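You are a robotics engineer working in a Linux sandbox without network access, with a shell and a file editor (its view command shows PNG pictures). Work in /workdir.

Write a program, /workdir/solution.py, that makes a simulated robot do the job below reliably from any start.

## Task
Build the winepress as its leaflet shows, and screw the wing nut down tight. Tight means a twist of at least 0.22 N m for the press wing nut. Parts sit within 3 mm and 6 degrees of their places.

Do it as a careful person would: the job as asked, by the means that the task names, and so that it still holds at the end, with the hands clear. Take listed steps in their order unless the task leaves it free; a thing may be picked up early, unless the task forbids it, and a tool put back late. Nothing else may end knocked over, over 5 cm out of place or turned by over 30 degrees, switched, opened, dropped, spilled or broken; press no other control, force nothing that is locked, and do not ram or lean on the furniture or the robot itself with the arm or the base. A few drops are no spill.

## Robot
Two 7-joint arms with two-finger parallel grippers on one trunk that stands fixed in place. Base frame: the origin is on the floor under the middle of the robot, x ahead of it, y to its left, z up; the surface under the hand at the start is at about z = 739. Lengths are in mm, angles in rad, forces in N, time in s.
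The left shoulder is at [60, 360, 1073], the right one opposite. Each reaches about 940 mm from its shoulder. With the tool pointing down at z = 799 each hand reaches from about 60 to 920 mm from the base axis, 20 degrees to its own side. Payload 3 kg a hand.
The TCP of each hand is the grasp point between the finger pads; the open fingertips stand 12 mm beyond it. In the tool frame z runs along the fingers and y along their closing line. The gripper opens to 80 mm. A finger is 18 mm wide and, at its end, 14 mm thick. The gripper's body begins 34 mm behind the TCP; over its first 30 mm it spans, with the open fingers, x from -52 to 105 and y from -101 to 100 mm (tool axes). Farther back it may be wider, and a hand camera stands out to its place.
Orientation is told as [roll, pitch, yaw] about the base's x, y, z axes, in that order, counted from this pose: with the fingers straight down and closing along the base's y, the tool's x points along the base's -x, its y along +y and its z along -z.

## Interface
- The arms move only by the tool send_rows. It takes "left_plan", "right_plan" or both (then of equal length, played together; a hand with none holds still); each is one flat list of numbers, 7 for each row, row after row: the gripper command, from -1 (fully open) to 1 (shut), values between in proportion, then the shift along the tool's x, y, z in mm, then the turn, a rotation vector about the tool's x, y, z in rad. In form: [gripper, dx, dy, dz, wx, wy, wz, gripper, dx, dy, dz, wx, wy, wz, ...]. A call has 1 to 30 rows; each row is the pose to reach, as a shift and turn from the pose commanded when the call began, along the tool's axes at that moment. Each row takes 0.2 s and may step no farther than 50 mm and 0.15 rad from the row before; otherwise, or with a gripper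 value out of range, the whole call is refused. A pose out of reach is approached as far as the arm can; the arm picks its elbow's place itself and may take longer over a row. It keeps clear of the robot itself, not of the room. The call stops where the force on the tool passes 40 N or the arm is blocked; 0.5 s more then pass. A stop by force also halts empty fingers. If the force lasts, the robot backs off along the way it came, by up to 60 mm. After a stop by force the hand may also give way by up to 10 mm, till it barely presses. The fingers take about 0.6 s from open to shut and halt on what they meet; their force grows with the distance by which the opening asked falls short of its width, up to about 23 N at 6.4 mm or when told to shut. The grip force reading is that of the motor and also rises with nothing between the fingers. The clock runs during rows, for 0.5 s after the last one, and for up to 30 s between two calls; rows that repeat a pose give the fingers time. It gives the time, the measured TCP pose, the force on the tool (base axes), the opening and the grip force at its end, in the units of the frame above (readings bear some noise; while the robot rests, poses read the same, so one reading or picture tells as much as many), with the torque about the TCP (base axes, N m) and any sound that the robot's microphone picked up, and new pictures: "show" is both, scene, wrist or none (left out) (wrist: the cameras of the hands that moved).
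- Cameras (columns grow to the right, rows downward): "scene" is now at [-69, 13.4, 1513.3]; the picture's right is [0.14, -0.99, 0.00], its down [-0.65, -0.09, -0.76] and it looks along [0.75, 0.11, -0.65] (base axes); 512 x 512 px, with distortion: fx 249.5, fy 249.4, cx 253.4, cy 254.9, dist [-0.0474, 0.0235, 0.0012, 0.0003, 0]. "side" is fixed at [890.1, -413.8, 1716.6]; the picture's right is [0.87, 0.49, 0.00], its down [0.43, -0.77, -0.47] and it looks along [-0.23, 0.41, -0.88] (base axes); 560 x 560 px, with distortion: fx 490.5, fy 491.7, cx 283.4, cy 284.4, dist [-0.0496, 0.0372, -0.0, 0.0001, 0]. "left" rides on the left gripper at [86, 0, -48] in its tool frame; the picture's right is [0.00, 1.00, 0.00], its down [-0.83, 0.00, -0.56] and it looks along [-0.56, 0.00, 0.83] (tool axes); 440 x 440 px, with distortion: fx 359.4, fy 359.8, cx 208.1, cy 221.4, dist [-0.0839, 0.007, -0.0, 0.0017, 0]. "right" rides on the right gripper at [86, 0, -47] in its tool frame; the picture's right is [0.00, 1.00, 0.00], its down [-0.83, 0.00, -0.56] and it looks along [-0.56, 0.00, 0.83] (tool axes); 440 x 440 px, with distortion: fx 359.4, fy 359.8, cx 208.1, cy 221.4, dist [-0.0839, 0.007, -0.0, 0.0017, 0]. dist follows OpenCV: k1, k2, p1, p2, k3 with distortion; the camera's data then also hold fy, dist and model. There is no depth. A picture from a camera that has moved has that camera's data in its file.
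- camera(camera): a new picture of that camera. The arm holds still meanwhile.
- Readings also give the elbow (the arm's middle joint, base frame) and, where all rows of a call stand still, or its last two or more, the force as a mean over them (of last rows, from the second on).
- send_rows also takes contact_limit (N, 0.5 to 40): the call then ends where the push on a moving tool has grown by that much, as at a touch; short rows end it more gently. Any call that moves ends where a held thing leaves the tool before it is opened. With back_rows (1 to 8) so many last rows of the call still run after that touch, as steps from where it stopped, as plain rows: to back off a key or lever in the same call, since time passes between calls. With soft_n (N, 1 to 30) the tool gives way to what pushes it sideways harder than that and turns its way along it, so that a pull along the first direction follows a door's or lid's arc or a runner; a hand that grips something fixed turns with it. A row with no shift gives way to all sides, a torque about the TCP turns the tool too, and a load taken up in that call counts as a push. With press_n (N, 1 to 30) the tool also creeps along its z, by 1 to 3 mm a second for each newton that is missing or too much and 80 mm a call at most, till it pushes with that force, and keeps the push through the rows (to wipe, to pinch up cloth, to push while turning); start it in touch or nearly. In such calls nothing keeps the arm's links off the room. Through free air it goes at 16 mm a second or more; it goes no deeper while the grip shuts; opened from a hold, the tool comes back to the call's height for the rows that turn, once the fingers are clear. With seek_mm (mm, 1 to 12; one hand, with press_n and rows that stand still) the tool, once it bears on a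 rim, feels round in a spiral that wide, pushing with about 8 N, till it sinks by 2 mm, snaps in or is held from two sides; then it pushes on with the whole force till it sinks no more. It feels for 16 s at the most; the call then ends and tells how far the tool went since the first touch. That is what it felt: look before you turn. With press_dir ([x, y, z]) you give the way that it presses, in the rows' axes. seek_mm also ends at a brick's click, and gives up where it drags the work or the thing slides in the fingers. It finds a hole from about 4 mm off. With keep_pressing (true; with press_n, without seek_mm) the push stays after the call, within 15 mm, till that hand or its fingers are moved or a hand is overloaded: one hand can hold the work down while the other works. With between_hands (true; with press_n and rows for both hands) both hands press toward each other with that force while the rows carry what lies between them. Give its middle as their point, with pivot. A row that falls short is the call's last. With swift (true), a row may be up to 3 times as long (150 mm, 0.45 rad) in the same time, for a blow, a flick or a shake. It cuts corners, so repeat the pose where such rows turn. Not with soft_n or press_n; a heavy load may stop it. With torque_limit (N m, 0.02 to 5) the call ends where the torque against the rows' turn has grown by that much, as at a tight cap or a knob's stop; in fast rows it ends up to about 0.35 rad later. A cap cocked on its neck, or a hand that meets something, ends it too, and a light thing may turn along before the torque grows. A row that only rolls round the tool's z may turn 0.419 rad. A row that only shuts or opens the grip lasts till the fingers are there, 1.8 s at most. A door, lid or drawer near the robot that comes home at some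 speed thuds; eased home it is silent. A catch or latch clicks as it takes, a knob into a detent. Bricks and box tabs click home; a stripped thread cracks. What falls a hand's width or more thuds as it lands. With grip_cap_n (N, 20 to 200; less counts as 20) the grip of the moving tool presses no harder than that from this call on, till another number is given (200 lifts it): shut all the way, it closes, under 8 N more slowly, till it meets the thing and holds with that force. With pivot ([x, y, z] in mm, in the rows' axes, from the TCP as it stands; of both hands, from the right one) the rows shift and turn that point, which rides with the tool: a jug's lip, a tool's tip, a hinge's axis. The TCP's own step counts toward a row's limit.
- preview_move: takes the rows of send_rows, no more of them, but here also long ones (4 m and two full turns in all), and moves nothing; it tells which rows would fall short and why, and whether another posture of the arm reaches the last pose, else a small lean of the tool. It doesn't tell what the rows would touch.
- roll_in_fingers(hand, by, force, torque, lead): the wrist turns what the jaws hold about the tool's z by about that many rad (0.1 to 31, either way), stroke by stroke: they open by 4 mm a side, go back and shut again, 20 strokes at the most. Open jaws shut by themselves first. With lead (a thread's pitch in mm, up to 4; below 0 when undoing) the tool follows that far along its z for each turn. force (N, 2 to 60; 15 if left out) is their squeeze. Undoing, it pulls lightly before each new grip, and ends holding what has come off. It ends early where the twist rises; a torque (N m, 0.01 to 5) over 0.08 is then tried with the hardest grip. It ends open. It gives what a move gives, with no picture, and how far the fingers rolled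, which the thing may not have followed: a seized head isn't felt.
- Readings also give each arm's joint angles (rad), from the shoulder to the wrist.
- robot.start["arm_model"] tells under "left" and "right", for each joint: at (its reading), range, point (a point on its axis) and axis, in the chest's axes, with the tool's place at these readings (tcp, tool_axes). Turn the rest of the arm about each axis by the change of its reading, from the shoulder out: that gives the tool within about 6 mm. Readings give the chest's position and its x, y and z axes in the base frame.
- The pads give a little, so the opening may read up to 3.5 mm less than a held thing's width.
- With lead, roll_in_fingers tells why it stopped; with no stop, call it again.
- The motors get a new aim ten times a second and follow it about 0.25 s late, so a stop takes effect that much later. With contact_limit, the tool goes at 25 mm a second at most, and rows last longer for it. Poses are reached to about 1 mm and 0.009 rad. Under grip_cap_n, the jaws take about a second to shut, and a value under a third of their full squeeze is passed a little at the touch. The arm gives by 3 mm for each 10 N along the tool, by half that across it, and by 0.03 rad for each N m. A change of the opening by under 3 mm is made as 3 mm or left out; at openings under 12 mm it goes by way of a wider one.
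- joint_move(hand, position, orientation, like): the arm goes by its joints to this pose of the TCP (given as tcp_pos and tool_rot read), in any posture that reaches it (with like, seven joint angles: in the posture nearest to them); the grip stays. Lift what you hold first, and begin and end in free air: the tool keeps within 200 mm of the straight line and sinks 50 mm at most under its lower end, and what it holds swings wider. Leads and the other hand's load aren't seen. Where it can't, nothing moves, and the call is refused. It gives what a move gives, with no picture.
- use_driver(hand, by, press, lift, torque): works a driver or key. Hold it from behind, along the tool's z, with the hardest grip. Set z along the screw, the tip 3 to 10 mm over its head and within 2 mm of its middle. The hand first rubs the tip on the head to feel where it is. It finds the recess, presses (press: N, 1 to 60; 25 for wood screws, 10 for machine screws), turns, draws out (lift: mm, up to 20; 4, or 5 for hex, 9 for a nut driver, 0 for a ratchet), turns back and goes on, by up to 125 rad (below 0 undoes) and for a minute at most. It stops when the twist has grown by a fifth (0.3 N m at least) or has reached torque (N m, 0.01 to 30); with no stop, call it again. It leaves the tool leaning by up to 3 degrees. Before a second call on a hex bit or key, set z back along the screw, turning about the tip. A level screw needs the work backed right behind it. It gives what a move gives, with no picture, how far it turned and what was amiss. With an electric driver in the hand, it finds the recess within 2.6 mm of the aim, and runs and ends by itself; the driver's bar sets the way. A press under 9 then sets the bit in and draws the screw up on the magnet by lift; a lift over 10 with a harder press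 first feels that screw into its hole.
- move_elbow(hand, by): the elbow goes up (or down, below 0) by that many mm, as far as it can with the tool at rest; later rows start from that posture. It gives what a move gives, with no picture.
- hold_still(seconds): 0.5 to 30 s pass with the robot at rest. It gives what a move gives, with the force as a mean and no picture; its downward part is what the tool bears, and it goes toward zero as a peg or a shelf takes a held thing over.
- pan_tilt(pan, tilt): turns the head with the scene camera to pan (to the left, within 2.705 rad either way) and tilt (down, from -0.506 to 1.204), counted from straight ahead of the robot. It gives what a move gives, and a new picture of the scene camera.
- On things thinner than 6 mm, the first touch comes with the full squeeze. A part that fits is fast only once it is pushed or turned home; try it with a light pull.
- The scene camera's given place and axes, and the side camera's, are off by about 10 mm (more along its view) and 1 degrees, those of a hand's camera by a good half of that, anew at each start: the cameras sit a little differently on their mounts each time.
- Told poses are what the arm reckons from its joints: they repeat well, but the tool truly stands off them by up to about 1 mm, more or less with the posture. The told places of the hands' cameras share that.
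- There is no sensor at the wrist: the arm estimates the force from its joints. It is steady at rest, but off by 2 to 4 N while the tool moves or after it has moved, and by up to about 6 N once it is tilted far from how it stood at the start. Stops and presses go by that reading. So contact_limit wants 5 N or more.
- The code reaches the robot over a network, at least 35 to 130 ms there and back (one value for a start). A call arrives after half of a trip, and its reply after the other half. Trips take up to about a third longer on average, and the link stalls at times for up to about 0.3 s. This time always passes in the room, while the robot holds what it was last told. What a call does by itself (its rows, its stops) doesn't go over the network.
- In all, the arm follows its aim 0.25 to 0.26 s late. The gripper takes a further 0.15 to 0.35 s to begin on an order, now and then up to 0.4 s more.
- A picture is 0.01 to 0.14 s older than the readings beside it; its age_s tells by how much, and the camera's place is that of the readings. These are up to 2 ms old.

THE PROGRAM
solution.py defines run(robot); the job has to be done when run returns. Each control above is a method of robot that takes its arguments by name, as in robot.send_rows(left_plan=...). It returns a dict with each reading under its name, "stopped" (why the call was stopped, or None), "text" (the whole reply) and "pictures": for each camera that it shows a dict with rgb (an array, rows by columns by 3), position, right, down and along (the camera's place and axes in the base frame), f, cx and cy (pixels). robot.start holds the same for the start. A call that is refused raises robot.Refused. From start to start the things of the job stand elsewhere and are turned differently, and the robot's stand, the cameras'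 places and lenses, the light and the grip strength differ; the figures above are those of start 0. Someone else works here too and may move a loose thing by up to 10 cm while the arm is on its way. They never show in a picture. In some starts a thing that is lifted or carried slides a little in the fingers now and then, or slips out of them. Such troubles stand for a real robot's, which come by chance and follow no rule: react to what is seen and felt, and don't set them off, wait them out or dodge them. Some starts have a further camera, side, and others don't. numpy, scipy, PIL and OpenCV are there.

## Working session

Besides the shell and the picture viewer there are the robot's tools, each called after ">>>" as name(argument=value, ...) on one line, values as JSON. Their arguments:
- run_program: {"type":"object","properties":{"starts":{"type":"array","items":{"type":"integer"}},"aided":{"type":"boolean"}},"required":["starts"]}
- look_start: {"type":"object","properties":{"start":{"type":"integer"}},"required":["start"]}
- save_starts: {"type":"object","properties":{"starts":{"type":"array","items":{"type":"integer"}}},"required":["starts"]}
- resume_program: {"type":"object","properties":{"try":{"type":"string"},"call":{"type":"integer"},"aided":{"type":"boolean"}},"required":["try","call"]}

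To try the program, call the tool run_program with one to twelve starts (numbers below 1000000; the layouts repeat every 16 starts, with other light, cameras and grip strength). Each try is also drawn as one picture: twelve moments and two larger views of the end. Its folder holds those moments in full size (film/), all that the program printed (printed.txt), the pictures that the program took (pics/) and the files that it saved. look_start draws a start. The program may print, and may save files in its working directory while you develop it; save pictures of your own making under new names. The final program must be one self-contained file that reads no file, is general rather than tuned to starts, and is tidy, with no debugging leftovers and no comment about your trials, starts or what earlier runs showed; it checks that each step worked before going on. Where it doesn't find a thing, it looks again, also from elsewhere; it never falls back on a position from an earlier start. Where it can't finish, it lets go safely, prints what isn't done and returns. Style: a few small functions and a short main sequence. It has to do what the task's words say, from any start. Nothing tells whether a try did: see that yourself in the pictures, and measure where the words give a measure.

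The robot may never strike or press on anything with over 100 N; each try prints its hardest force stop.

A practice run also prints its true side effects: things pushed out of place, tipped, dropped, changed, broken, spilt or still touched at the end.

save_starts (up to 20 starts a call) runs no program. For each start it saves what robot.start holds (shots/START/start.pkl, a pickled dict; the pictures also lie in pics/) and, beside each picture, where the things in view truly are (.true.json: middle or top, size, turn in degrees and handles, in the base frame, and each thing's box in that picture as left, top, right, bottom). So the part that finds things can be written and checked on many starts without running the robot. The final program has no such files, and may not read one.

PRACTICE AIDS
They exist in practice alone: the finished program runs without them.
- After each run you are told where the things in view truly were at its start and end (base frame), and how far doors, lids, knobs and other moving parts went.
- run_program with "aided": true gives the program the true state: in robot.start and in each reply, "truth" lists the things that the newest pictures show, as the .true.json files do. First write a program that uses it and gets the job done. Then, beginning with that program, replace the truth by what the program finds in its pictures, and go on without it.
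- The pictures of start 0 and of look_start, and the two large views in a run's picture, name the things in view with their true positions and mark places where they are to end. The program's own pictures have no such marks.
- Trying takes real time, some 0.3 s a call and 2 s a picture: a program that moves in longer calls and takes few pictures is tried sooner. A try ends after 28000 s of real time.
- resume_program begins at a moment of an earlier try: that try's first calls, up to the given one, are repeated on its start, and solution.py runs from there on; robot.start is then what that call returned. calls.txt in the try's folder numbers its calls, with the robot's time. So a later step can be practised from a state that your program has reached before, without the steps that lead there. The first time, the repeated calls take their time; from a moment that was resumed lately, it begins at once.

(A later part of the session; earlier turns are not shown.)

View /workdir/v/a.png

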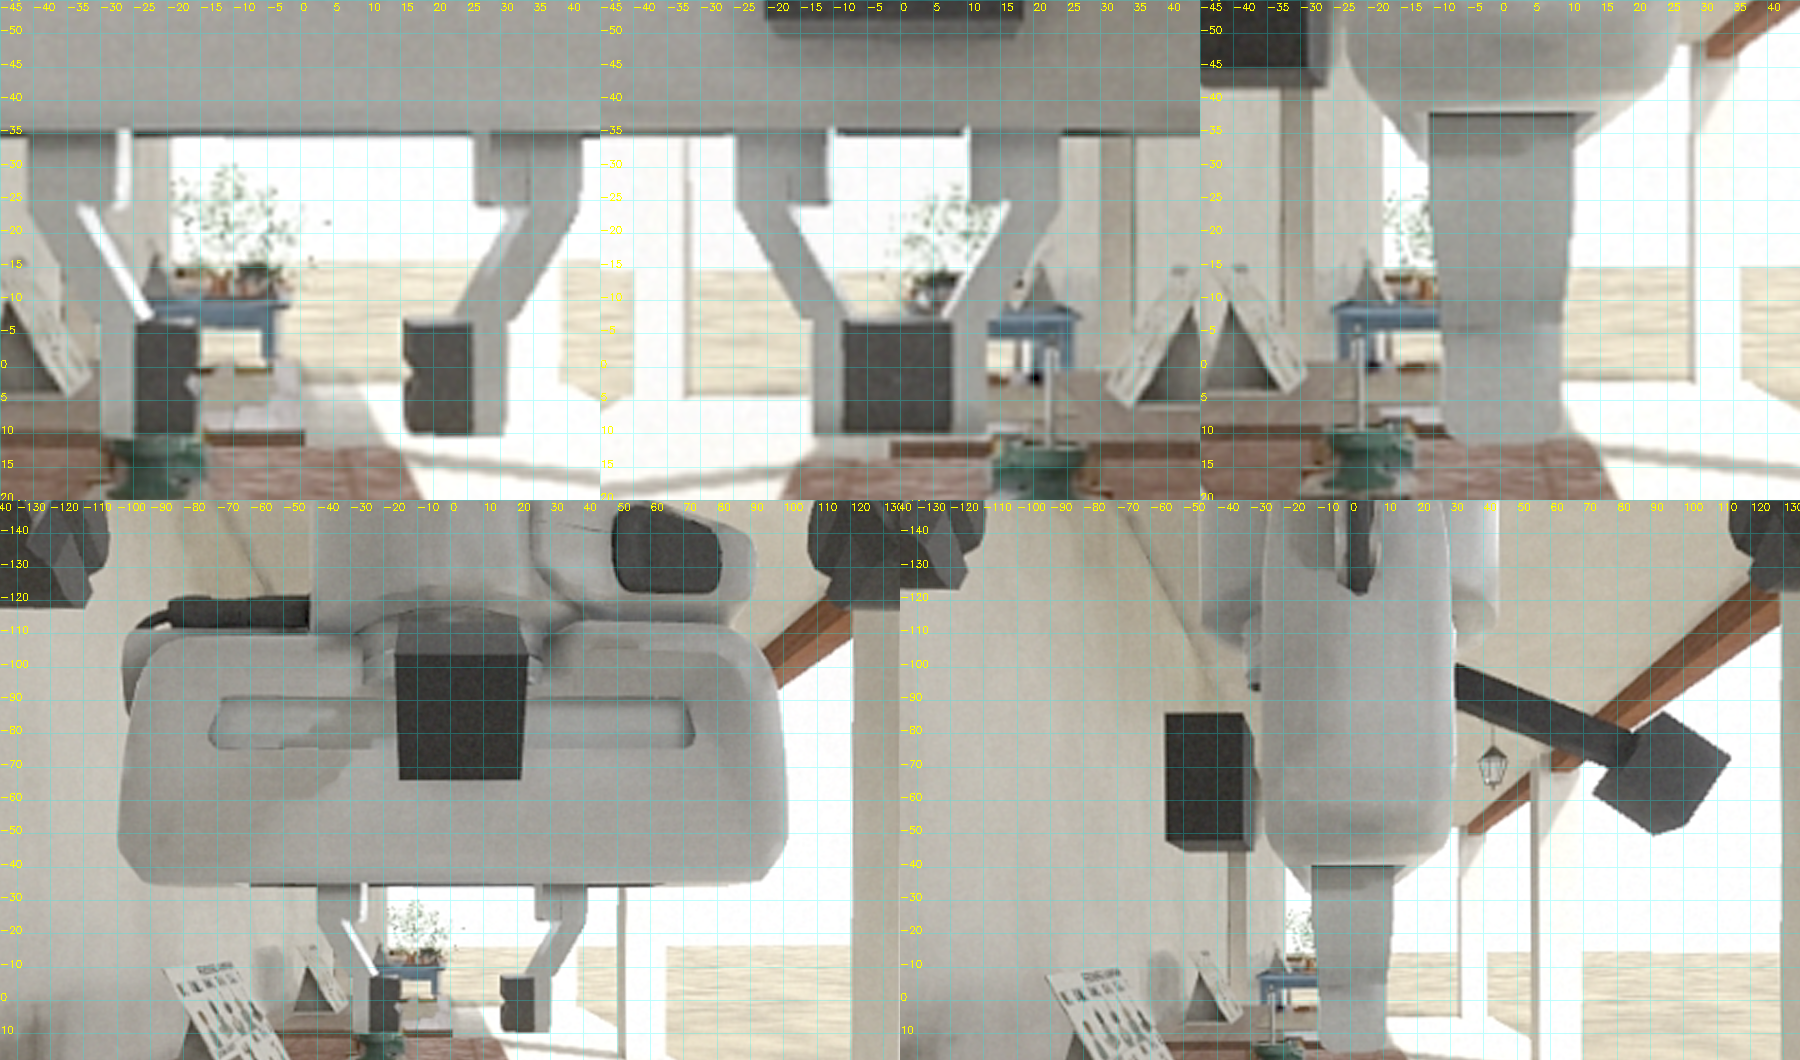

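```bash
cd /workdir; ls; cat eng.py
```

```text
L0.pkl
ba.py
base_dev.py
cal0.npy
d2.py
d3.py
dims.py
eng.py
geo.py
mont.py
ortho.py
pics
runs
shots
solution.py
start0
v
import numpy as np, cv2
from scipy.spatial import ConvexHull
from scipy.spatial.transform import Rotation as Rot

def spin(w): return Rot.from_rotvec(w).as_matrix()
def frame(p=(0,0,0),R=np.eye(3)):
    T=np.eye(4); T[:3,:3]=R; T[:3,3]=p; return T
def upright(x,y,z,yaw): return frame((x,y,z),spin([0,0,yaw]))
def apply(T,P): return np.asarray(P,float)@T[:3,:3].T+T[:3,3]
def nudge(d): return frame(d[:3],spin(d[3:]))
inv=np.linalg.inv

def loft(*levels): return np.array([(x,y,z) for z,x0,x1,y0,y1 in levels for x in (x0,x1) for y in (y0,y1)],float)
def box(x0,x1,y0,y1,z0,z1): return loft((z0,x0,x1,y0,y1),(z1,x0,x1,y0,y1))
def lathe(*levels,n=36,span=(0,2*np.pi)):
    a=np.linspace(*span,n+1)
    if span[1]-span[0]>6.28: a=a[:-1]
    return np.array([(r*np.cos(t),r*np.sin(t),z) for z,r in levels for t in a])
def turned(V,a): return V@spin([0,0,a]).T
def ring(r0,r1,z0,z1,n=36,span=(0,2*np.pi)):
    a=np.linspace(*span,n+1)
    return [lathe((z0,r0),(z0,r1),(z1,r0),(z1,r1),n=1,span=a[i:i+2]) for i in range(n)]

class Shape:
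    def __init__(self,solids,blind=(),pitch=2.5):
        self.solids=list(solids)+list(blind)
        hulls=[ConvexHull(V) for V in self.solids]
        planes=[h.equations[np.unique(np.round(h.equations,4),axis=0,return_index=True)[1]] for h in hulls]
        self.planes=np.vstack(planes); self.first=np.cumsum([0]+[len(p) for p in planes[:-1]])
        self.V=np.vstack(self.solids)
        rows=[];off=0
        for h in hulls[:len(solids)]:
            for f,(tri,nb) in enumerate(zip(h.simplices,h.neighbors)):
                for k,g in enumerate(nb):
                    n1,n2=h.equations[f,:3],h.equations[g,:3]
                    if g>f and n1@n2<0.9999:
                        a,b=np.delete(tri,k); n=int(round(np.linalg.norm(h.points[a]-h.points[b])/pitch))
                        rows+=[(a+off,b+off,(i+.5)/n,*n1,*n2) for i in range(n)]
            off+=len(h.points)
        r=np.array(rows); a,b,t=r[:,0].astype(int),r[:,1].astype(int),r[:,2:3]
        P=self.V[a]*(1-t)+self.V[b]*t; n1,n2=r[:,3:6],r[:,6:9]
        c=(n1*n2).sum(1)[:,None]
        u1,u2=(n2-c*n1)/np.sqrt(1-c*c),(n1-c*n2)/np.sqrt(1-c*c)
        crease=c[:,0]<0.93
        free=~(self.inside(P+.6*u1-.15*n1)|self.inside(P+.6*u2-.15*n2)|self.inside(P+.15*(n1+n2)))
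        self.ab=(a[free],b[free],t[free])
        D=self.V[b]-self.V[a]
        self.P,self.D,self.n1,self.n2,self.crease=P[free],(D/np.linalg.norm(D,axis=1)[:,None])[free],n1[free],n2[free],crease[free]
    def inside(self,P,margin=0.):
        return (np.maximum.reduceat(P@self.planes[:,:3].T+self.planes[:,3],self.first,axis=1)<margin).any(1)
    def hides(self,eye,P):
        if not len(P): return np.zeros(0,bool)
        a=(P@self.planes[:,:3].T+self.planes[:,3]+.08).astype(np.float32); b=(self.planes[:,:3]@eye+self.planes[:,3]).astype(np.float32)
        with np.errstate(divide='ignore',invalid='ignore'): t=a/(a-b)
        lo=np.maximum.reduceat(np.where(a>0,np.where(b>0,9,t),0),self.first,axis=1)
        hi=np.minimum.reduceat(np.where((a<=0)&(b>0),t,1),self.first,axis=1)
        return (lo<hi).any(1)

class View:
    def __init__(self,pic):
        self.told=frame(pic['position'],np.array([pic['right'],pic['down'],pic['along']]).T)
        u,_,vt=np.linalg.svd(self.told[:3,:3]); self.told[:3,:3]=u@vt
        self.T=self.told.copy()
        self.f=np.array([pic['f'],pic.get('fy',pic['f'])]); self.c=np.array([pic['cx'],pic['cy']]); self.dist=np.array(pic.get('dist',np.zeros(5)),float)
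        self.rgb=pic['rgb']; self.size=np.array(self.rgb.shape[1::-1])
        self.log=cv2.GaussianBlur(np.log(self.rgb.astype(np.float32)+12),(0,0),.7)
    def project(self,X,T=None):
        T=self.T if T is None else T
        X=(X-T[:3,3])@T[:3,:3]; z=np.maximum(X[...,2],1e-3)
        x,y=np.clip(X[...,0]/z,-1.5,1.5),np.clip(X[...,1]/z,-1.5,1.5); r=x*x+y*y
        k1,k2,p1,p2,k3=self.dist; s=1+r*(k1+r*(k2+r*k3))
        return np.stack([x*s+2*p1*x*y+p2*(r+2*x*x),y*s+p1*(r+2*y*y)+2*p2*x*y],-1)*self.f+self.c
    def within(self,uv,m=3): return ((uv>m)&(uv<self.size-1-m)).all(-1)
    def visible(self,shape,T,others=()):
        eye=apply(inv(T),self.T[:3,3]); d=eye-shape.P; d/=np.linalg.norm(d,axis=1)[:,None]
        f1,f2=(d*shape.n1).sum(1),(d*shape.n2).sum(1)
        k=np.where(shape.crease,np.maximum(f1,f2)>.12,f1*f2<0)&self.within(self.project(apply(T,shape.P)))
        k=np.flatnonzero(k); k=k[~shape.hides(eye,shape.P[k])]
        for s,U in others:
            W=inv(U); k=k[~s.hides(apply(W,self.T[:3,3]),apply(W@T,shape.P[k]))]
        return k
    def edges(self,X,D,reach):
        uv=self.project(X); t=self.project(X+.5*D)-uv; t/=np.linalg.norm(t,axis=1)[:,None]+1e-9
        n=t[:,::-1]*[-1,1]; s=np.arange(-reach-1,reach+1.1,.5)
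        prof=0
        for a in (-1.3,0,1.3):
            q=((uv+a*t)[:,None]+s[:,None]*n[:,None]).astype(np.float32)
            prof=prof+cv2.remap(self.log,q[...,0],q[...,1],cv2.INTER_CUBIC,borderMode=cv2.BORDER_REPLICATE)/3
        g=prof[:,2:]-prof[:,:-2]; m=g.mean(2,keepdims=True)
        g=np.sqrt(m[...,0]**2+4*((g-m)**2).sum(2)); s=s[2:-2]
        a,b,c=g[:,:-2],g[:,1:-1],g[:,2:]
        score=np.where((b>=a)&(b>c),np.sqrt(b)*np.exp(-.7*(s/reach)**2),0); i=score.argmax(1); r=np.arange(len(i))
        a,b,c=a[r,i],b[r,i],c[r,i]
        off=s[i]+.25*(a-c)/np.minimum(a-2*b+c,-1e-6)
        w=np.clip((b-.012)/.05,0,1)*(score[r,i]>0)
        return uv+np.where(w>0,off,0)[:,None]*n,n,w

def draw(v,items,scale=2,flip=True,crop=None):
    im=cv2.resize((255*(v.rgb[:,:,::-1]/255.)**.7).astype(np.uint8),None,fx=scale,fy=scale,interpolation=cv2.INTER_CUBIC)
    pts=[]
    for s,T in items:
        k=v.visible(s,T,[o for o in items if o[1] is not T])
        uv=(v.project(apply(T,s.P[k]))+.5)*scale-.5; pts.append(uv)
        for p in uv: cv2.circle(im,tuple(np.round(p*8).astype(int)),6,(255,255,0),-1,cv2.LINE_AA,3)
    if crop:
        c=np.vstack(pts).mean(0).astype(int) if len(np.vstack(pts)) else np.array([0,0]); c=np.clip(c,crop//2,len(im)-crop//2); im=im[c[1]-crop//2:c[1]+crop//2,c[0]-crop//2:c[0]+crop//2]
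    return im[::-1,::-1].copy() if flip else im
```

```bash
cd /workdir; cat base_dev.py; cat dims.py; cat d3.py; cat mont.py; cat geo.py
```

```text
import numpy as np, cv2, pickle
from scipy.spatial.transform import Rotation as Rot
R0=np.diag([-1.,1,-1])
def rot(rpy): return Rot.from_euler('xyz',rpy).as_matrix()@R0
class Bot:
    def __init__(s,robot):
        s.r=robot; s.last=dict(robot.start); s.grip={'left':-1.,'right':-1.}; s.log=[]
    def take(s,rep):
        s.last.update(rep); return rep
    def pose(s,h): return np.array(s.last[h+'_tcp_pos'],float),rot(s.last[h+'_tool_rot'])
    def rows(s,h,pts,step=45,turn=0.14):
        p0,Q0=s.pose(h); p,Q=p0,Q0; out=[]
        for q,R in pts:
            q=np.array(q,float); R=Q if R is None else R
            w=Rot.from_matrix(Q.T@R).as_rotvec()
            n=max(1,int(np.ceil(max(np.linalg.norm(q-p)/step,np.linalg.norm(w)/turn))))
            for i in range(1,n+1):
                pp=p+(q-p)*i/n; RR=Q@Rot.from_rotvec(w*i/n).as_matrix()
                out.append([s.grip[h],*(Q0.T@(pp-p0)),*Rot.from_matrix(Q0.T@RR).as_rotvec()])
            p,Q=q,R
        return out
    def go(s,h,p,R=None,step=45,turn=0.14,**kw):
        for _ in range(4):
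            rows=s.rows(h,[(p,R)],step,turn)
            rep=s.take(s.r.send_rows(**{h+'_plan':[float(v) for r in rows[:30] for v in r]},**kw))
            if rep['stopped']: print('stopped',h,rep['stopped'])
            if len(rows)<=30 or rep['stopped']: break
        return rep
    def pic(s,c,tag=''):
        rep=s.take(s.r.camera(camera=c)); p=rep['pictures'][c]
        s.log.append((tag,c,p,{k:v for k,v in s.last.items() if k not in('pictures','arm_model')}))
        return p
    def look(s,h,target,dist,rpy,tag=''):
        R=rot(rpy); along=R@np.array([-0.5624,0,0.8269])
        p=np.array(target,float)-dist*along-R@np.array([86,0,-48.])
        s.go(h,p,R); print(tag,np.round(p),s.last[h+'_tcp_pos'],s.last[h+'_tool_rot'])
        return s.pic(h,tag)
    def save(s): pickle.dump(s.log,open('log.pkl','wb'))
from eng import *
import pickle,sys
from mont import mont
L=pickle.load(open('L0.pkl','rb'))
def fitdims(fn,D,ids,poses,fixed=(),viewsig=(.5,.5,.5,.002,.002,.002),reaches=(6,5,4,3,3,2,2,2),others=(),zfix=True):
    names=[k for k in D if k not in fixed]; D=dict(D); poses=np.array(poses,float)
    V=[View(L[i][2]) for i in ids]; dv=np.zeros((len(V),6)); nd=len(names); npo=poses.size
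    for reach in reaches:
        S=Shape(*fn(D)); a,b,t=S.ab
        dP=[]
        for k in names:
            W=np.vstack(sum(map(list,fn({**D,k:D[k]+.01})),[])); dP.append(W[a]*(1-t)+W[b]*t-S.P)
        Js=[];rs=[];ws=[]
        for j,v in enumerate(V):
          v.T=v.told@nudge(dv[j])
          for m,po in enumerate(poses):
            T=upright(*po); k=v.visible(S,T,list(others)+[(S,upright(*q)) for mm,q in enumerate(poses) if mm!=m])
            if len(k)<5: continue
            X=apply(T,S.P[k]); q,n,w=v.edges(X,S.D[k]@T[:3,:3].T,reach); uv=v.project(X)
            J=np.zeros((len(k),nd+npo+6*len(V))); f=lambda u:((u-uv)*n).sum(1)
            for i in range(nd): J[:,i]=f(v.project(apply(T,S.P[k]+dP[i][k])))/.01
            for i in range(4): J[:,nd+4*m+i]=f(v.project(apply(upright(*(po+np.eye(4)[i]*1e-4)),S.P[k])))/1e-4
            for i in range(6): J[:,nd+npo+6*j+i]=f(v.project(X,v.T@nudge(np.eye(6)[i]*1e-4)))/1e-4
            Js.append(J);rs.append(f(q));ws.append(w)
        J,r,w=np.vstack(Js),np.concatenate(rs),np.concatenate(ws)
        pr=np.r_[np.full(nd,.3),np.tile([.1,.1,1e4 if zfix else .1,.1],len(poses)),np.tile(8/np.array(viewsig)**2,len(V))]
        x0=np.r_[np.zeros(nd+npo),dv.ravel()]; x=np.zeros(len(pr))
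        for it in range(6):
            W=w/(1+((r-J@x)/(reach*.25))**2)
            x=np.linalg.solve(J.T@(W[:,None]*J)+np.diag(pr),J.T@(W*r)-pr*x0)
        for i,k in enumerate(names): D[k]+=x[i]
        poses+=x[nd:nd+npo].reshape(-1,4); dv+=x[nd+npo:].reshape(-1,6)
    print('median',np.median(abs(r-J@x)[w>0]),len(r)); print({k:round(float(v),2) for k,v in D.items()}); print(np.round(poses*[1,1,1,57.296],2))
    print('view rms',np.round(np.sqrt((dv**2).mean(0)),4))
    return D,poses,V,Shape(*fn(D))
def base(d):
    g=type('o',(),d)
    S=ring(g.ri,g.ro,g.zb,g.zr,40,(-np.pi+.15,np.pi-.15))
    for k in range(10):
        a=k*np.pi/5
        S+=[turned(loft((g.zf,g.i0,g.i1-.01,-g.iw,g.iw),(g.zs-g.ch,g.i0,g.i1,-g.iw,g.iw),(g.zs,g.i0,g.i1-g.c,-g.iw,g.iw)),a),
            turned(loft((g.zf,g.o0,g.o1,-g.ow,g.ow),(g.zs-g.ch,g.o0,g.o1,-g.ow,g.ow),(g.zs,g.o0+g.c,g.o1,-g.ow,g.ow)),a),
            turned(np.array([(x,s*(y+e),z) for z,e in((g.zf,g.e),(g.zs-g.ch,g.e),(g.zs,0)) for x,y in((g.w0,g.wa),(g.w1,g.wb)) for s in(-1,1)]),a+np.pi/10)]
    S+=[box(-g.rw,g.rw,-g.rl,g.rl,g.zf,g.zrib),lathe((g.zf,g.sr),(g.zt-g.sc,g.sr),(g.zt,g.st),n=18)]
    for s in(-1,1): S+=[np.array([(x,s*y,z) for y in(g.si,g.so) for x,z in((-93,g.zr),(-93,g.zb),(-g.sl,g.sz1),(-g.sl,g.sz0))])]
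    return S,[lathe((g.zb,g.ri+1),(g.zf,g.ri+1))]
if __name__=='__main__':
    D=dict(ri=93,ro=97,zb=793,zr=813.5,zf=799,zs=817,i0=58,i1=64,iw=8,o0=75,o1=81,ow=11,ch=5,c=2,w0=65,w1=77,wa=2,wb=6,e=2,rw=2,rl=54,zrib=808,sr=6,zt=922,sc=4,st=4,si=12,so=15,sl=118,sz1=800,sz0=787)
    D,p,V,S=fitdims(base,D,list(range(2,16)),[[718.7,100.7,0,-.015]],fixed=('ch',))
    mont([draw(V[i],[(S,upright(*p[0]))]) for i in (9,11,12,13)],'v/a.png',2,1,gamma=1)
from dims import *
from geo import onz
G=lambda d:type('o',(),d)
def stave(d):
    g=G(d)
    return [loft((0,-g.t,g.t,-g.w,g.w),(g.h-g.c,-g.t,g.t,-g.w,g.w),(g.h,-g.tt,g.tt,-g.tw,g.tw)),box(-g.s,g.s,-g.sw,g.sw,g.s0,g.s1)],[box(-30,30,-30,30,-5,g.rack)]
def notched(g,y0,y1,z0):
    S=[box(-g.l,g.l,y0,y1,z0,g.zn),loft((g.zn-1,-g.m0,g.m0,y0,y1),(g.zn,-g.m0,g.m0,y0,y1),(g.h,-g.m1,g.m1,y0,y1))]
    for s in(-1,1): S.append(loft((g.zn-1,s*g.e0,s*g.l,y0,y1),(g.zn,s*g.e0,s*g.l,y0,y1),(g.h,s*g.e1,s*g.l,y0,y1)))
    return S
def block(d):
    g=G(d); return notched(g,-g.w,g.w,0),[]
def board(d):
    g=G(d); S=notched(g,g.y0,g.y1,g.t-1)
    a0=np.arcsin(g.y/g.R); a=np.linspace(a0,np.pi-a0,25); arc=np.c_[g.R*np.cos(a),g.R*np.sin(a)]
    ex=lambda q:np.array([(x,y,z) for x,y in q for z in(0,g.t)])
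    S+=[ex([*arc[:12],(g.n0,g.y),(g.n1,g.nd)]),ex([*arc[13:],(-g.n0,g.y),(-g.n1,g.nd)]),ex([*arc[11:14],(g.n1,g.nd),(-g.n1,g.nd)])]
    return S,[]
def hoop(d):
    g=G(d); return ring(g.ri,g.ro,0,g.h,48)+[box(s*(g.ro-1),s*g.l,-g.w,g.w,g.z0,g.z1) for s in(-1,1)],[]
def plate(d):
    g=G(d); return [lathe((0,g.R),(g.t,g.R))]+ring(g.ri,g.r,g.t-1,g.h,20),[]
def nut(d):
    g=G(d); return ring(g.ri,g.r,0,g.h,20)+[box(s*(g.r-2),s*g.l,-g.w,g.w,g.z0,g.z1) for s in(-1,1)],[]
n=39
if __name__=='__main__':
  from geo import tri
  f=lambda x,y,s,ox,oy:(439-((x-ox+.5)/s-.5),439-((y-oy+.5)/s-.5))
  nutp=tri([(L[n+18][2],f(986,299,1.5,660,0)),(L[22][2],f(1687,214,1.1,1452,0))]);print(nutp)
  pl=tri([(L[n+21][2],f(1015,902,1.5,660,660)),(L[n+20][2],f(396,737,1.5,0,660))]);print(pl, onz(L[n+21][2],[f(1015,902,1.5,660,660)],761))
  ims=[]
  D,p,V,S=fitdims(hoop,dict(ri=76,ro=80,h=16,l=106,w=6,z0=0,z1=16),[18,19,n+20],[[721,433,739,np.radians(-22)]],reaches=(8,6,4,3,2,2))
  ims+=[draw(V[i],[(S,upright(*q)) for q in p],crop=600) for i in (0,1)]
  D,p,V,S=fitdims(plate,dict(R=35,t=6,ri=7,r=15,h=22),[20,21,n+21,n+20],[[pl[0],pl[1],739,0]],reaches=(8,8,6,6,4,3,2,2))
  ims+=[draw(V[i],[(S,upright(*q)) for q in p],crop=600) for i in (0,1)]
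  D,p,V,S=fitdims(nut,dict(ri=7,r=15,h=24,l=44,w=6,z0=9,z1=24),[22,23,24,n+18,n+17],[[nutp[0],nutp[1],739,0]],reaches=(8,8,6,6,4,3,2,2))
  ims+=[draw(V[i],[(S,upright(*q)) for q in p],crop=600) for i in (0,1)]
  mont(ims,'v/a.png',3,.9,gamma=1)
import cv2,numpy as np,sys
def mont(ims,out,cols=3,scale=1.5,flip=False,gamma=0.8):
    o=[]
    for im in ims:
        if isinstance(im,str): im=cv2.imread(im)
        if flip: im=im[::-1,::-1]
        im=(255*(im/255.)**gamma).astype(np.uint8)
        o.append(cv2.resize(im,None,fx=scale,fy=scale,interpolation=cv2.INTER_CUBIC))
    H=max(i.shape[0] for i in o);W=max(i.shape[1] for i in o)
    o=[cv2.copyMakeBorder(i,0,H-i.shape[0],0,W-i.shape[1],0) for i in o]
    while len(o)%cols:o.append(np.zeros_like(o[0]))
    cv2.imwrite(out,np.vstack([np.hstack(o[i:i+cols]) for i in range(0,len(o),cols)]))
import numpy as np, cv2, pickle, json
def K(p): return np.array([[p['f'],0,p['cx']],[0,p.get('fy',p['f']),p['cy']],[0,0,1.]])
def Rc(p): return np.array([p['right'],p['down'],p['along']],float)
def ray(p,uv):
    n=cv2.undistortPoints(np.array(uv,float).reshape(-1,1,2),K(p),np.array(p['dist'],float)).reshape(-1,2)
    return np.c_[n,np.ones(len(n))]@Rc(p)
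def onz(p,uv,z):
    d=ray(p,uv); o=np.array(p['position'],float)
    return o+d*((z-o[2])/d[:,2])[:,None]
def proj(p,X):
    X=(np.array(X,float).reshape(-1,3)-p['position'])@Rc(p).T
    x,y=X[:,0]/X[:,2],X[:,1]/X[:,2]; r=x*x+y*y
    k1,k2,p1,p2,k3=p['dist']; s=1+k1*r+k2*r*r+k3*r**3
    return np.c_[p['f']*(x*s+2*p1*x*y+p2*(r+2*x*x))+p['cx'],p.get('fy',p['f'])*(y*s+p1*(r+2*y*y)+2*p2*x*y)+p['cy']]
def tri(obs):
    A=np.zeros((3,3));b=np.zeros(3)
    for p,uv in obs:
        d=ray(p,uv)[0];d/=np.linalg.norm(d);M=np.eye(3)-np.outer(d,d);A+=M;b+=M@np.array(p['position'])
    return np.linalg.solve(A,b)
def loadpic(path):
    p=json.load(open(path.replace('.png','.json'))); p['rgb']=cv2.imread(path)[:,:,::-1].copy()
    for k in ('position','right','down','along','dist'): p[k]=np.array(p[k],float)
    return p
```

View /workdir/start0/pics/000_side.png

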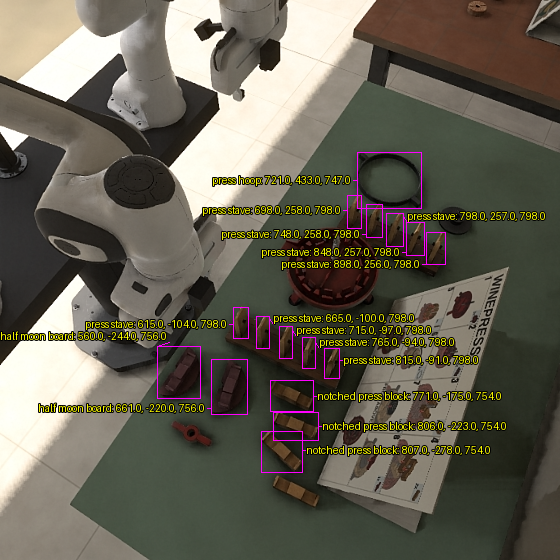

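View /workdir/start0/pics/000_scene.png

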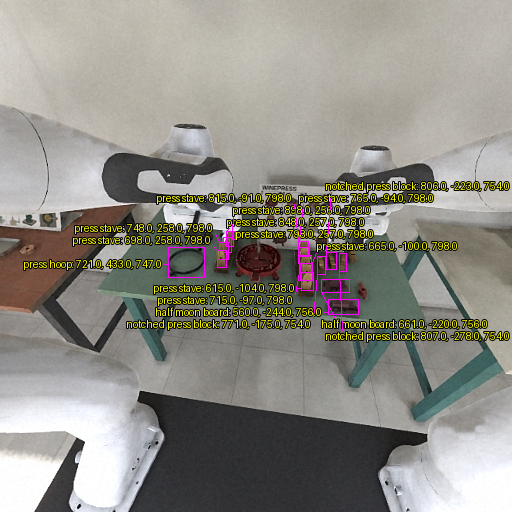

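```bash
cd /workdir; ls runs runs/005* v; cat shots/0/pics/*scene*.true.json | head -c 3000; python -c "
import pickle
s=pickle.load(open('shots/0/start.pkl','rb'))
print(s.keys()); print(s['arm_model']); print(s['text'])
"
```

```text
runs:
002_start0
003_start0
004_start16
004_start17
004_start18
004_start19
005_start0

runs/005_start0:
calls.txt
film
film.png
pics
printed.txt
solution.py

v:
a.png
b.png
c.png
leaf.png
side0.png
side1.png
{"time_s": 0.0, "things": [{"name": "press stave", "centre": [698.0, 258.0, 798.0], "size": [22.0, 34.0, 98.0], "yaw": 0.0, "tilt": 0, "foot_top_z": [749.0, 847.0], "box": [217, 250, 226, 267]}, {"name": "press stave", "centre": [748.0, 258.0, 798.0], "size": [22.0, 34.0, 98.0], "yaw": 0.0, "tilt": 0, "foot_top_z": [749.0, 847.0], "box": [219, 242, 228, 259]}, {"name": "press stave", "centre": [798.0, 257.0, 798.0], "size": [22.0, 34.0, 98.0], "yaw": 0.0, "tilt": 0, "foot_top_z": [749.0, 847.0], "box": [223, 237, 231, 252]}, {"name": "press stave", "centre": [848.0, 257.0, 798.0], "size": [22.0, 34.0, 98.0], "yaw": 0.0, "tilt": 0, "foot_top_z": [749.0, 847.0], "box": [226, 231, 233, 246]}, {"name": "press stave", "centre": [898.0, 256.0, 798.0], "size": [22.0, 34.0, 98.0], "yaw": 0.0, "tilt": 0, "foot_top_z": [749.0, 847.0], "box": [232, 231, 235, 239]}, {"name": "press stave", "centre": [615.0, -104.0, 798.0], "size": [22.0, 34.0, 98.0], "yaw": 4.0, "tilt": 0, "foot_top_z": [749.0, 847.0], "box": [301, 272, 313, 290]}, {"name": "press stave", "centre": [665.0, -100.0, 798.0], "size": [22.0, 34.0, 98.0], "yaw": 4.0, "tilt": 0, "foot_top_z": [749.0, 847.0], "box": [300, 263, 312, 280]}, {"name": "press stave", "centre": [715.0, -97.0, 798.0], "size": [22.0, 34.0, 98.0], "yaw": 4.0, "tilt": 0, "foot_top_z": [749.0, 847.0], "box": [299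, 255, 311, 272]}, {"name": "press stave", "centre": [765.0, -94.0, 798.0], "size": [22.0, 34.0, 98.0], "yaw": 4.0, "tilt": 0, "foot_top_z": [749.0, 847.0], "box": [298, 247, 309, 263]}, {"name": "press stave", "centre": [815.0, -91.0, 798.0], "size": [22.0, 34.0, 98.0], "yaw": 4.0, "tilt": 0, "foot_top_z": [749.0, 847.0], "box": [298, 241, 308, 256]}, {"name": "press hoop", "centre": [721.0, 433.0, 747.0], "size": [212.0, 160.0, 16.0], "yaw": -22.0, "tilt": 0, "foot_top_z": [739.0, 755.0], "box": [168, 247, 204, 277]}, {"name": "half moon board", "centre": [560.0, -244.0, 756.0], "size": [113.0, 54.0, 34.0], "yaw": -89.0, "tilt": 0, "foot_top_z": [739.0, 773.0], "box": [328, 299, 358, 314]}, {"name": "half moon board", "centre": [661.0, -220.0, 756.0], "size": [113.0, 54.0, 34.0], "yaw": -77.0, "tilt": 0, "foot_top_z": [739.0, 773.0], "box": [321, 279, 349, 292]}, {"name": "notched press block", "centre": [771.0, -175.0, 754.0], "size": [84.0, 20.0, 30.0], "yaw": 3.0, "tilt": 0, "foot_top_z": [739.0, 769.0], "box": [317, 256, 325, 274]}, {"name": "notched press block", "centre": [806.0, -223.0, 754.0], "size": [84.0, 20.0, 30.0], "yaw": 8.0, "tilt": 0, "foot_top_z": [739.0, 769.0], "box": [326, 252, 336, 269]}, {"name": "notched press block", "centre": [807.0, -278.0, 754.0], "size": [84.0, 20.0, 30.0], "yaw": -12.0, "tilt": 0, "foot_top_z": [739.0, 769.0], "box": [339, 253, 346, 271]}]}dict_keys(['stopped', 'text', 't', 'left_tcp_pos', 'left_tool_rot', 'left_force', 'left_torque', 'left_finger_gap', 'left_grip_force', 'left_joint angles', 'left_elbow', 'right_tcp_pos', 'right_tool_rot', 'right_force', 'right_torque', 'right_finger_gap', 'right_grip_force', 'right_joint angles', 'right_elbow', 'chest position', 'chest axes', 'head pan, tilt', 'pictures', 'arm_model'])
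{'left': {'at': [0.15516, -0.39305, 0.15481, 2.39878, 0.06615, 1.13272, 0.27192], 'range': [[-2.86234, 2.86234], [-1.72788, 1.72788], [-2.86234, 2.86234], [0.10472, 3.03687], [-2.86234, 2.86234], [-0.57596, 3.12414], [-3.64774, 2.07694]], 'point': [[60.0, 360.0, 0.0], [60.0, 360.0, 0.0], [-59.6, 378.7, 291.9], [12.9, 354.5, 323.1], [380.1, 247.0, 234.7], [380.1, 247.0, 234.7], [464.9, 223.5, 127.6]], 'axis': [[0.0, 0.0, -1.0], [0.1546, 0.988, 0.0], [0.3784, -0.0592, -0.9238], [0.2935, 0.9542, 0.059], [-0.8725, 0.2421, 0.4245], [0.267, 0.9637, -0.0007], [0.0005, 0.0006, 1.0]], 'slides': [False, False, False, False, False, False, False], 'tcp': [464.8, 223.4, 27.6], 'tool_axes': [[-1.0, -0.0016, 0.0005], [-0.0016, 1.0, -0.0006], [-0.0005, -0.0006, -1.0]]}, 'right': {'at': [0.21415, 0.06196, 0.08919, 2.08078, -0.00681, 0.99972, 0.30648], 'range': [[-2.86234, 2.86234], [-1.72788, 1.72788], [-2.86234, 2.86234], [0.10472, 3.03687], [-2.86234, 2.86234], [-0.57596, 3.12414], [-3.64774, 2.07694]], 'point': [[60.0, -360.0, 0.0], [60.0, -360.0, 0.0], [79.1, -355.8, 315.4], [157.7, -331.2, 310.3], [508.3, -220.8, 172.0], [508.3, -220.8, 172.0], [592.1, -194.2, 64.9]], 'axis': [[0.0, 0.0, 1.0], [-0.2126, 0.9771, 0.0], [0.0604, 0.0131, 0.9981], [-0.2986, 0.9544, 0.0055], [0.8018, 0.2539, -0.541], [-0.3021, 0.9533, -0.0002], [-0.0004, -0.0003, -1.0]], 'slides': [False, False, False, False, False, False, False], 'tcp': [592.1, -194.3, -35.1], 'tool_axes': [[-1.0, -0.0005, 0.0004], [-0.0005, 1.0, -0.0003], [-0.0004, -0.0003, -1.0]]}}
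t: 0.0
left_tcp_pos: [464.8, 223.5, 1100.6]
left_tool_rot: [0.0, 0.0, 0.002]
left_force: [0.0, 0.0, 0.0]
left_torque: [0.0, 0.0, 0.0]
left_finger_gap: 80.0
left_grip_force: 0.0
left_joint angles: [0.155, -0.393, 0.155, 2.398, 0.066, 1.133, 0.272]
left_elbow: [13.0, 355.0, 1396.0]
right_tcp_pos: [591.9, -194.2, 1037.9]
right_tool_rot: [0.0, 0.0, 0.0]
right_force: [0.0, 0.0, 0.0]
right_torque: [0.0, 0.0, 0.0]
right_finger_gap: 80.0
right_grip_force: 0.1
right_joint angles: [0.215, 0.061, 0.089, 2.08, -0.007, 1.0, 0.307]
right_elbow: [158.1, -331.2, 1383.0]
chest position: [-0.2, 0.2, 1073.0]
chest axes: [[1.0, 0.0, 0.0], [0.0, 1.0, 0.0], [0.0, 0.0, 1.0]]
head pan, tilt: [0.14, 0.71]
```

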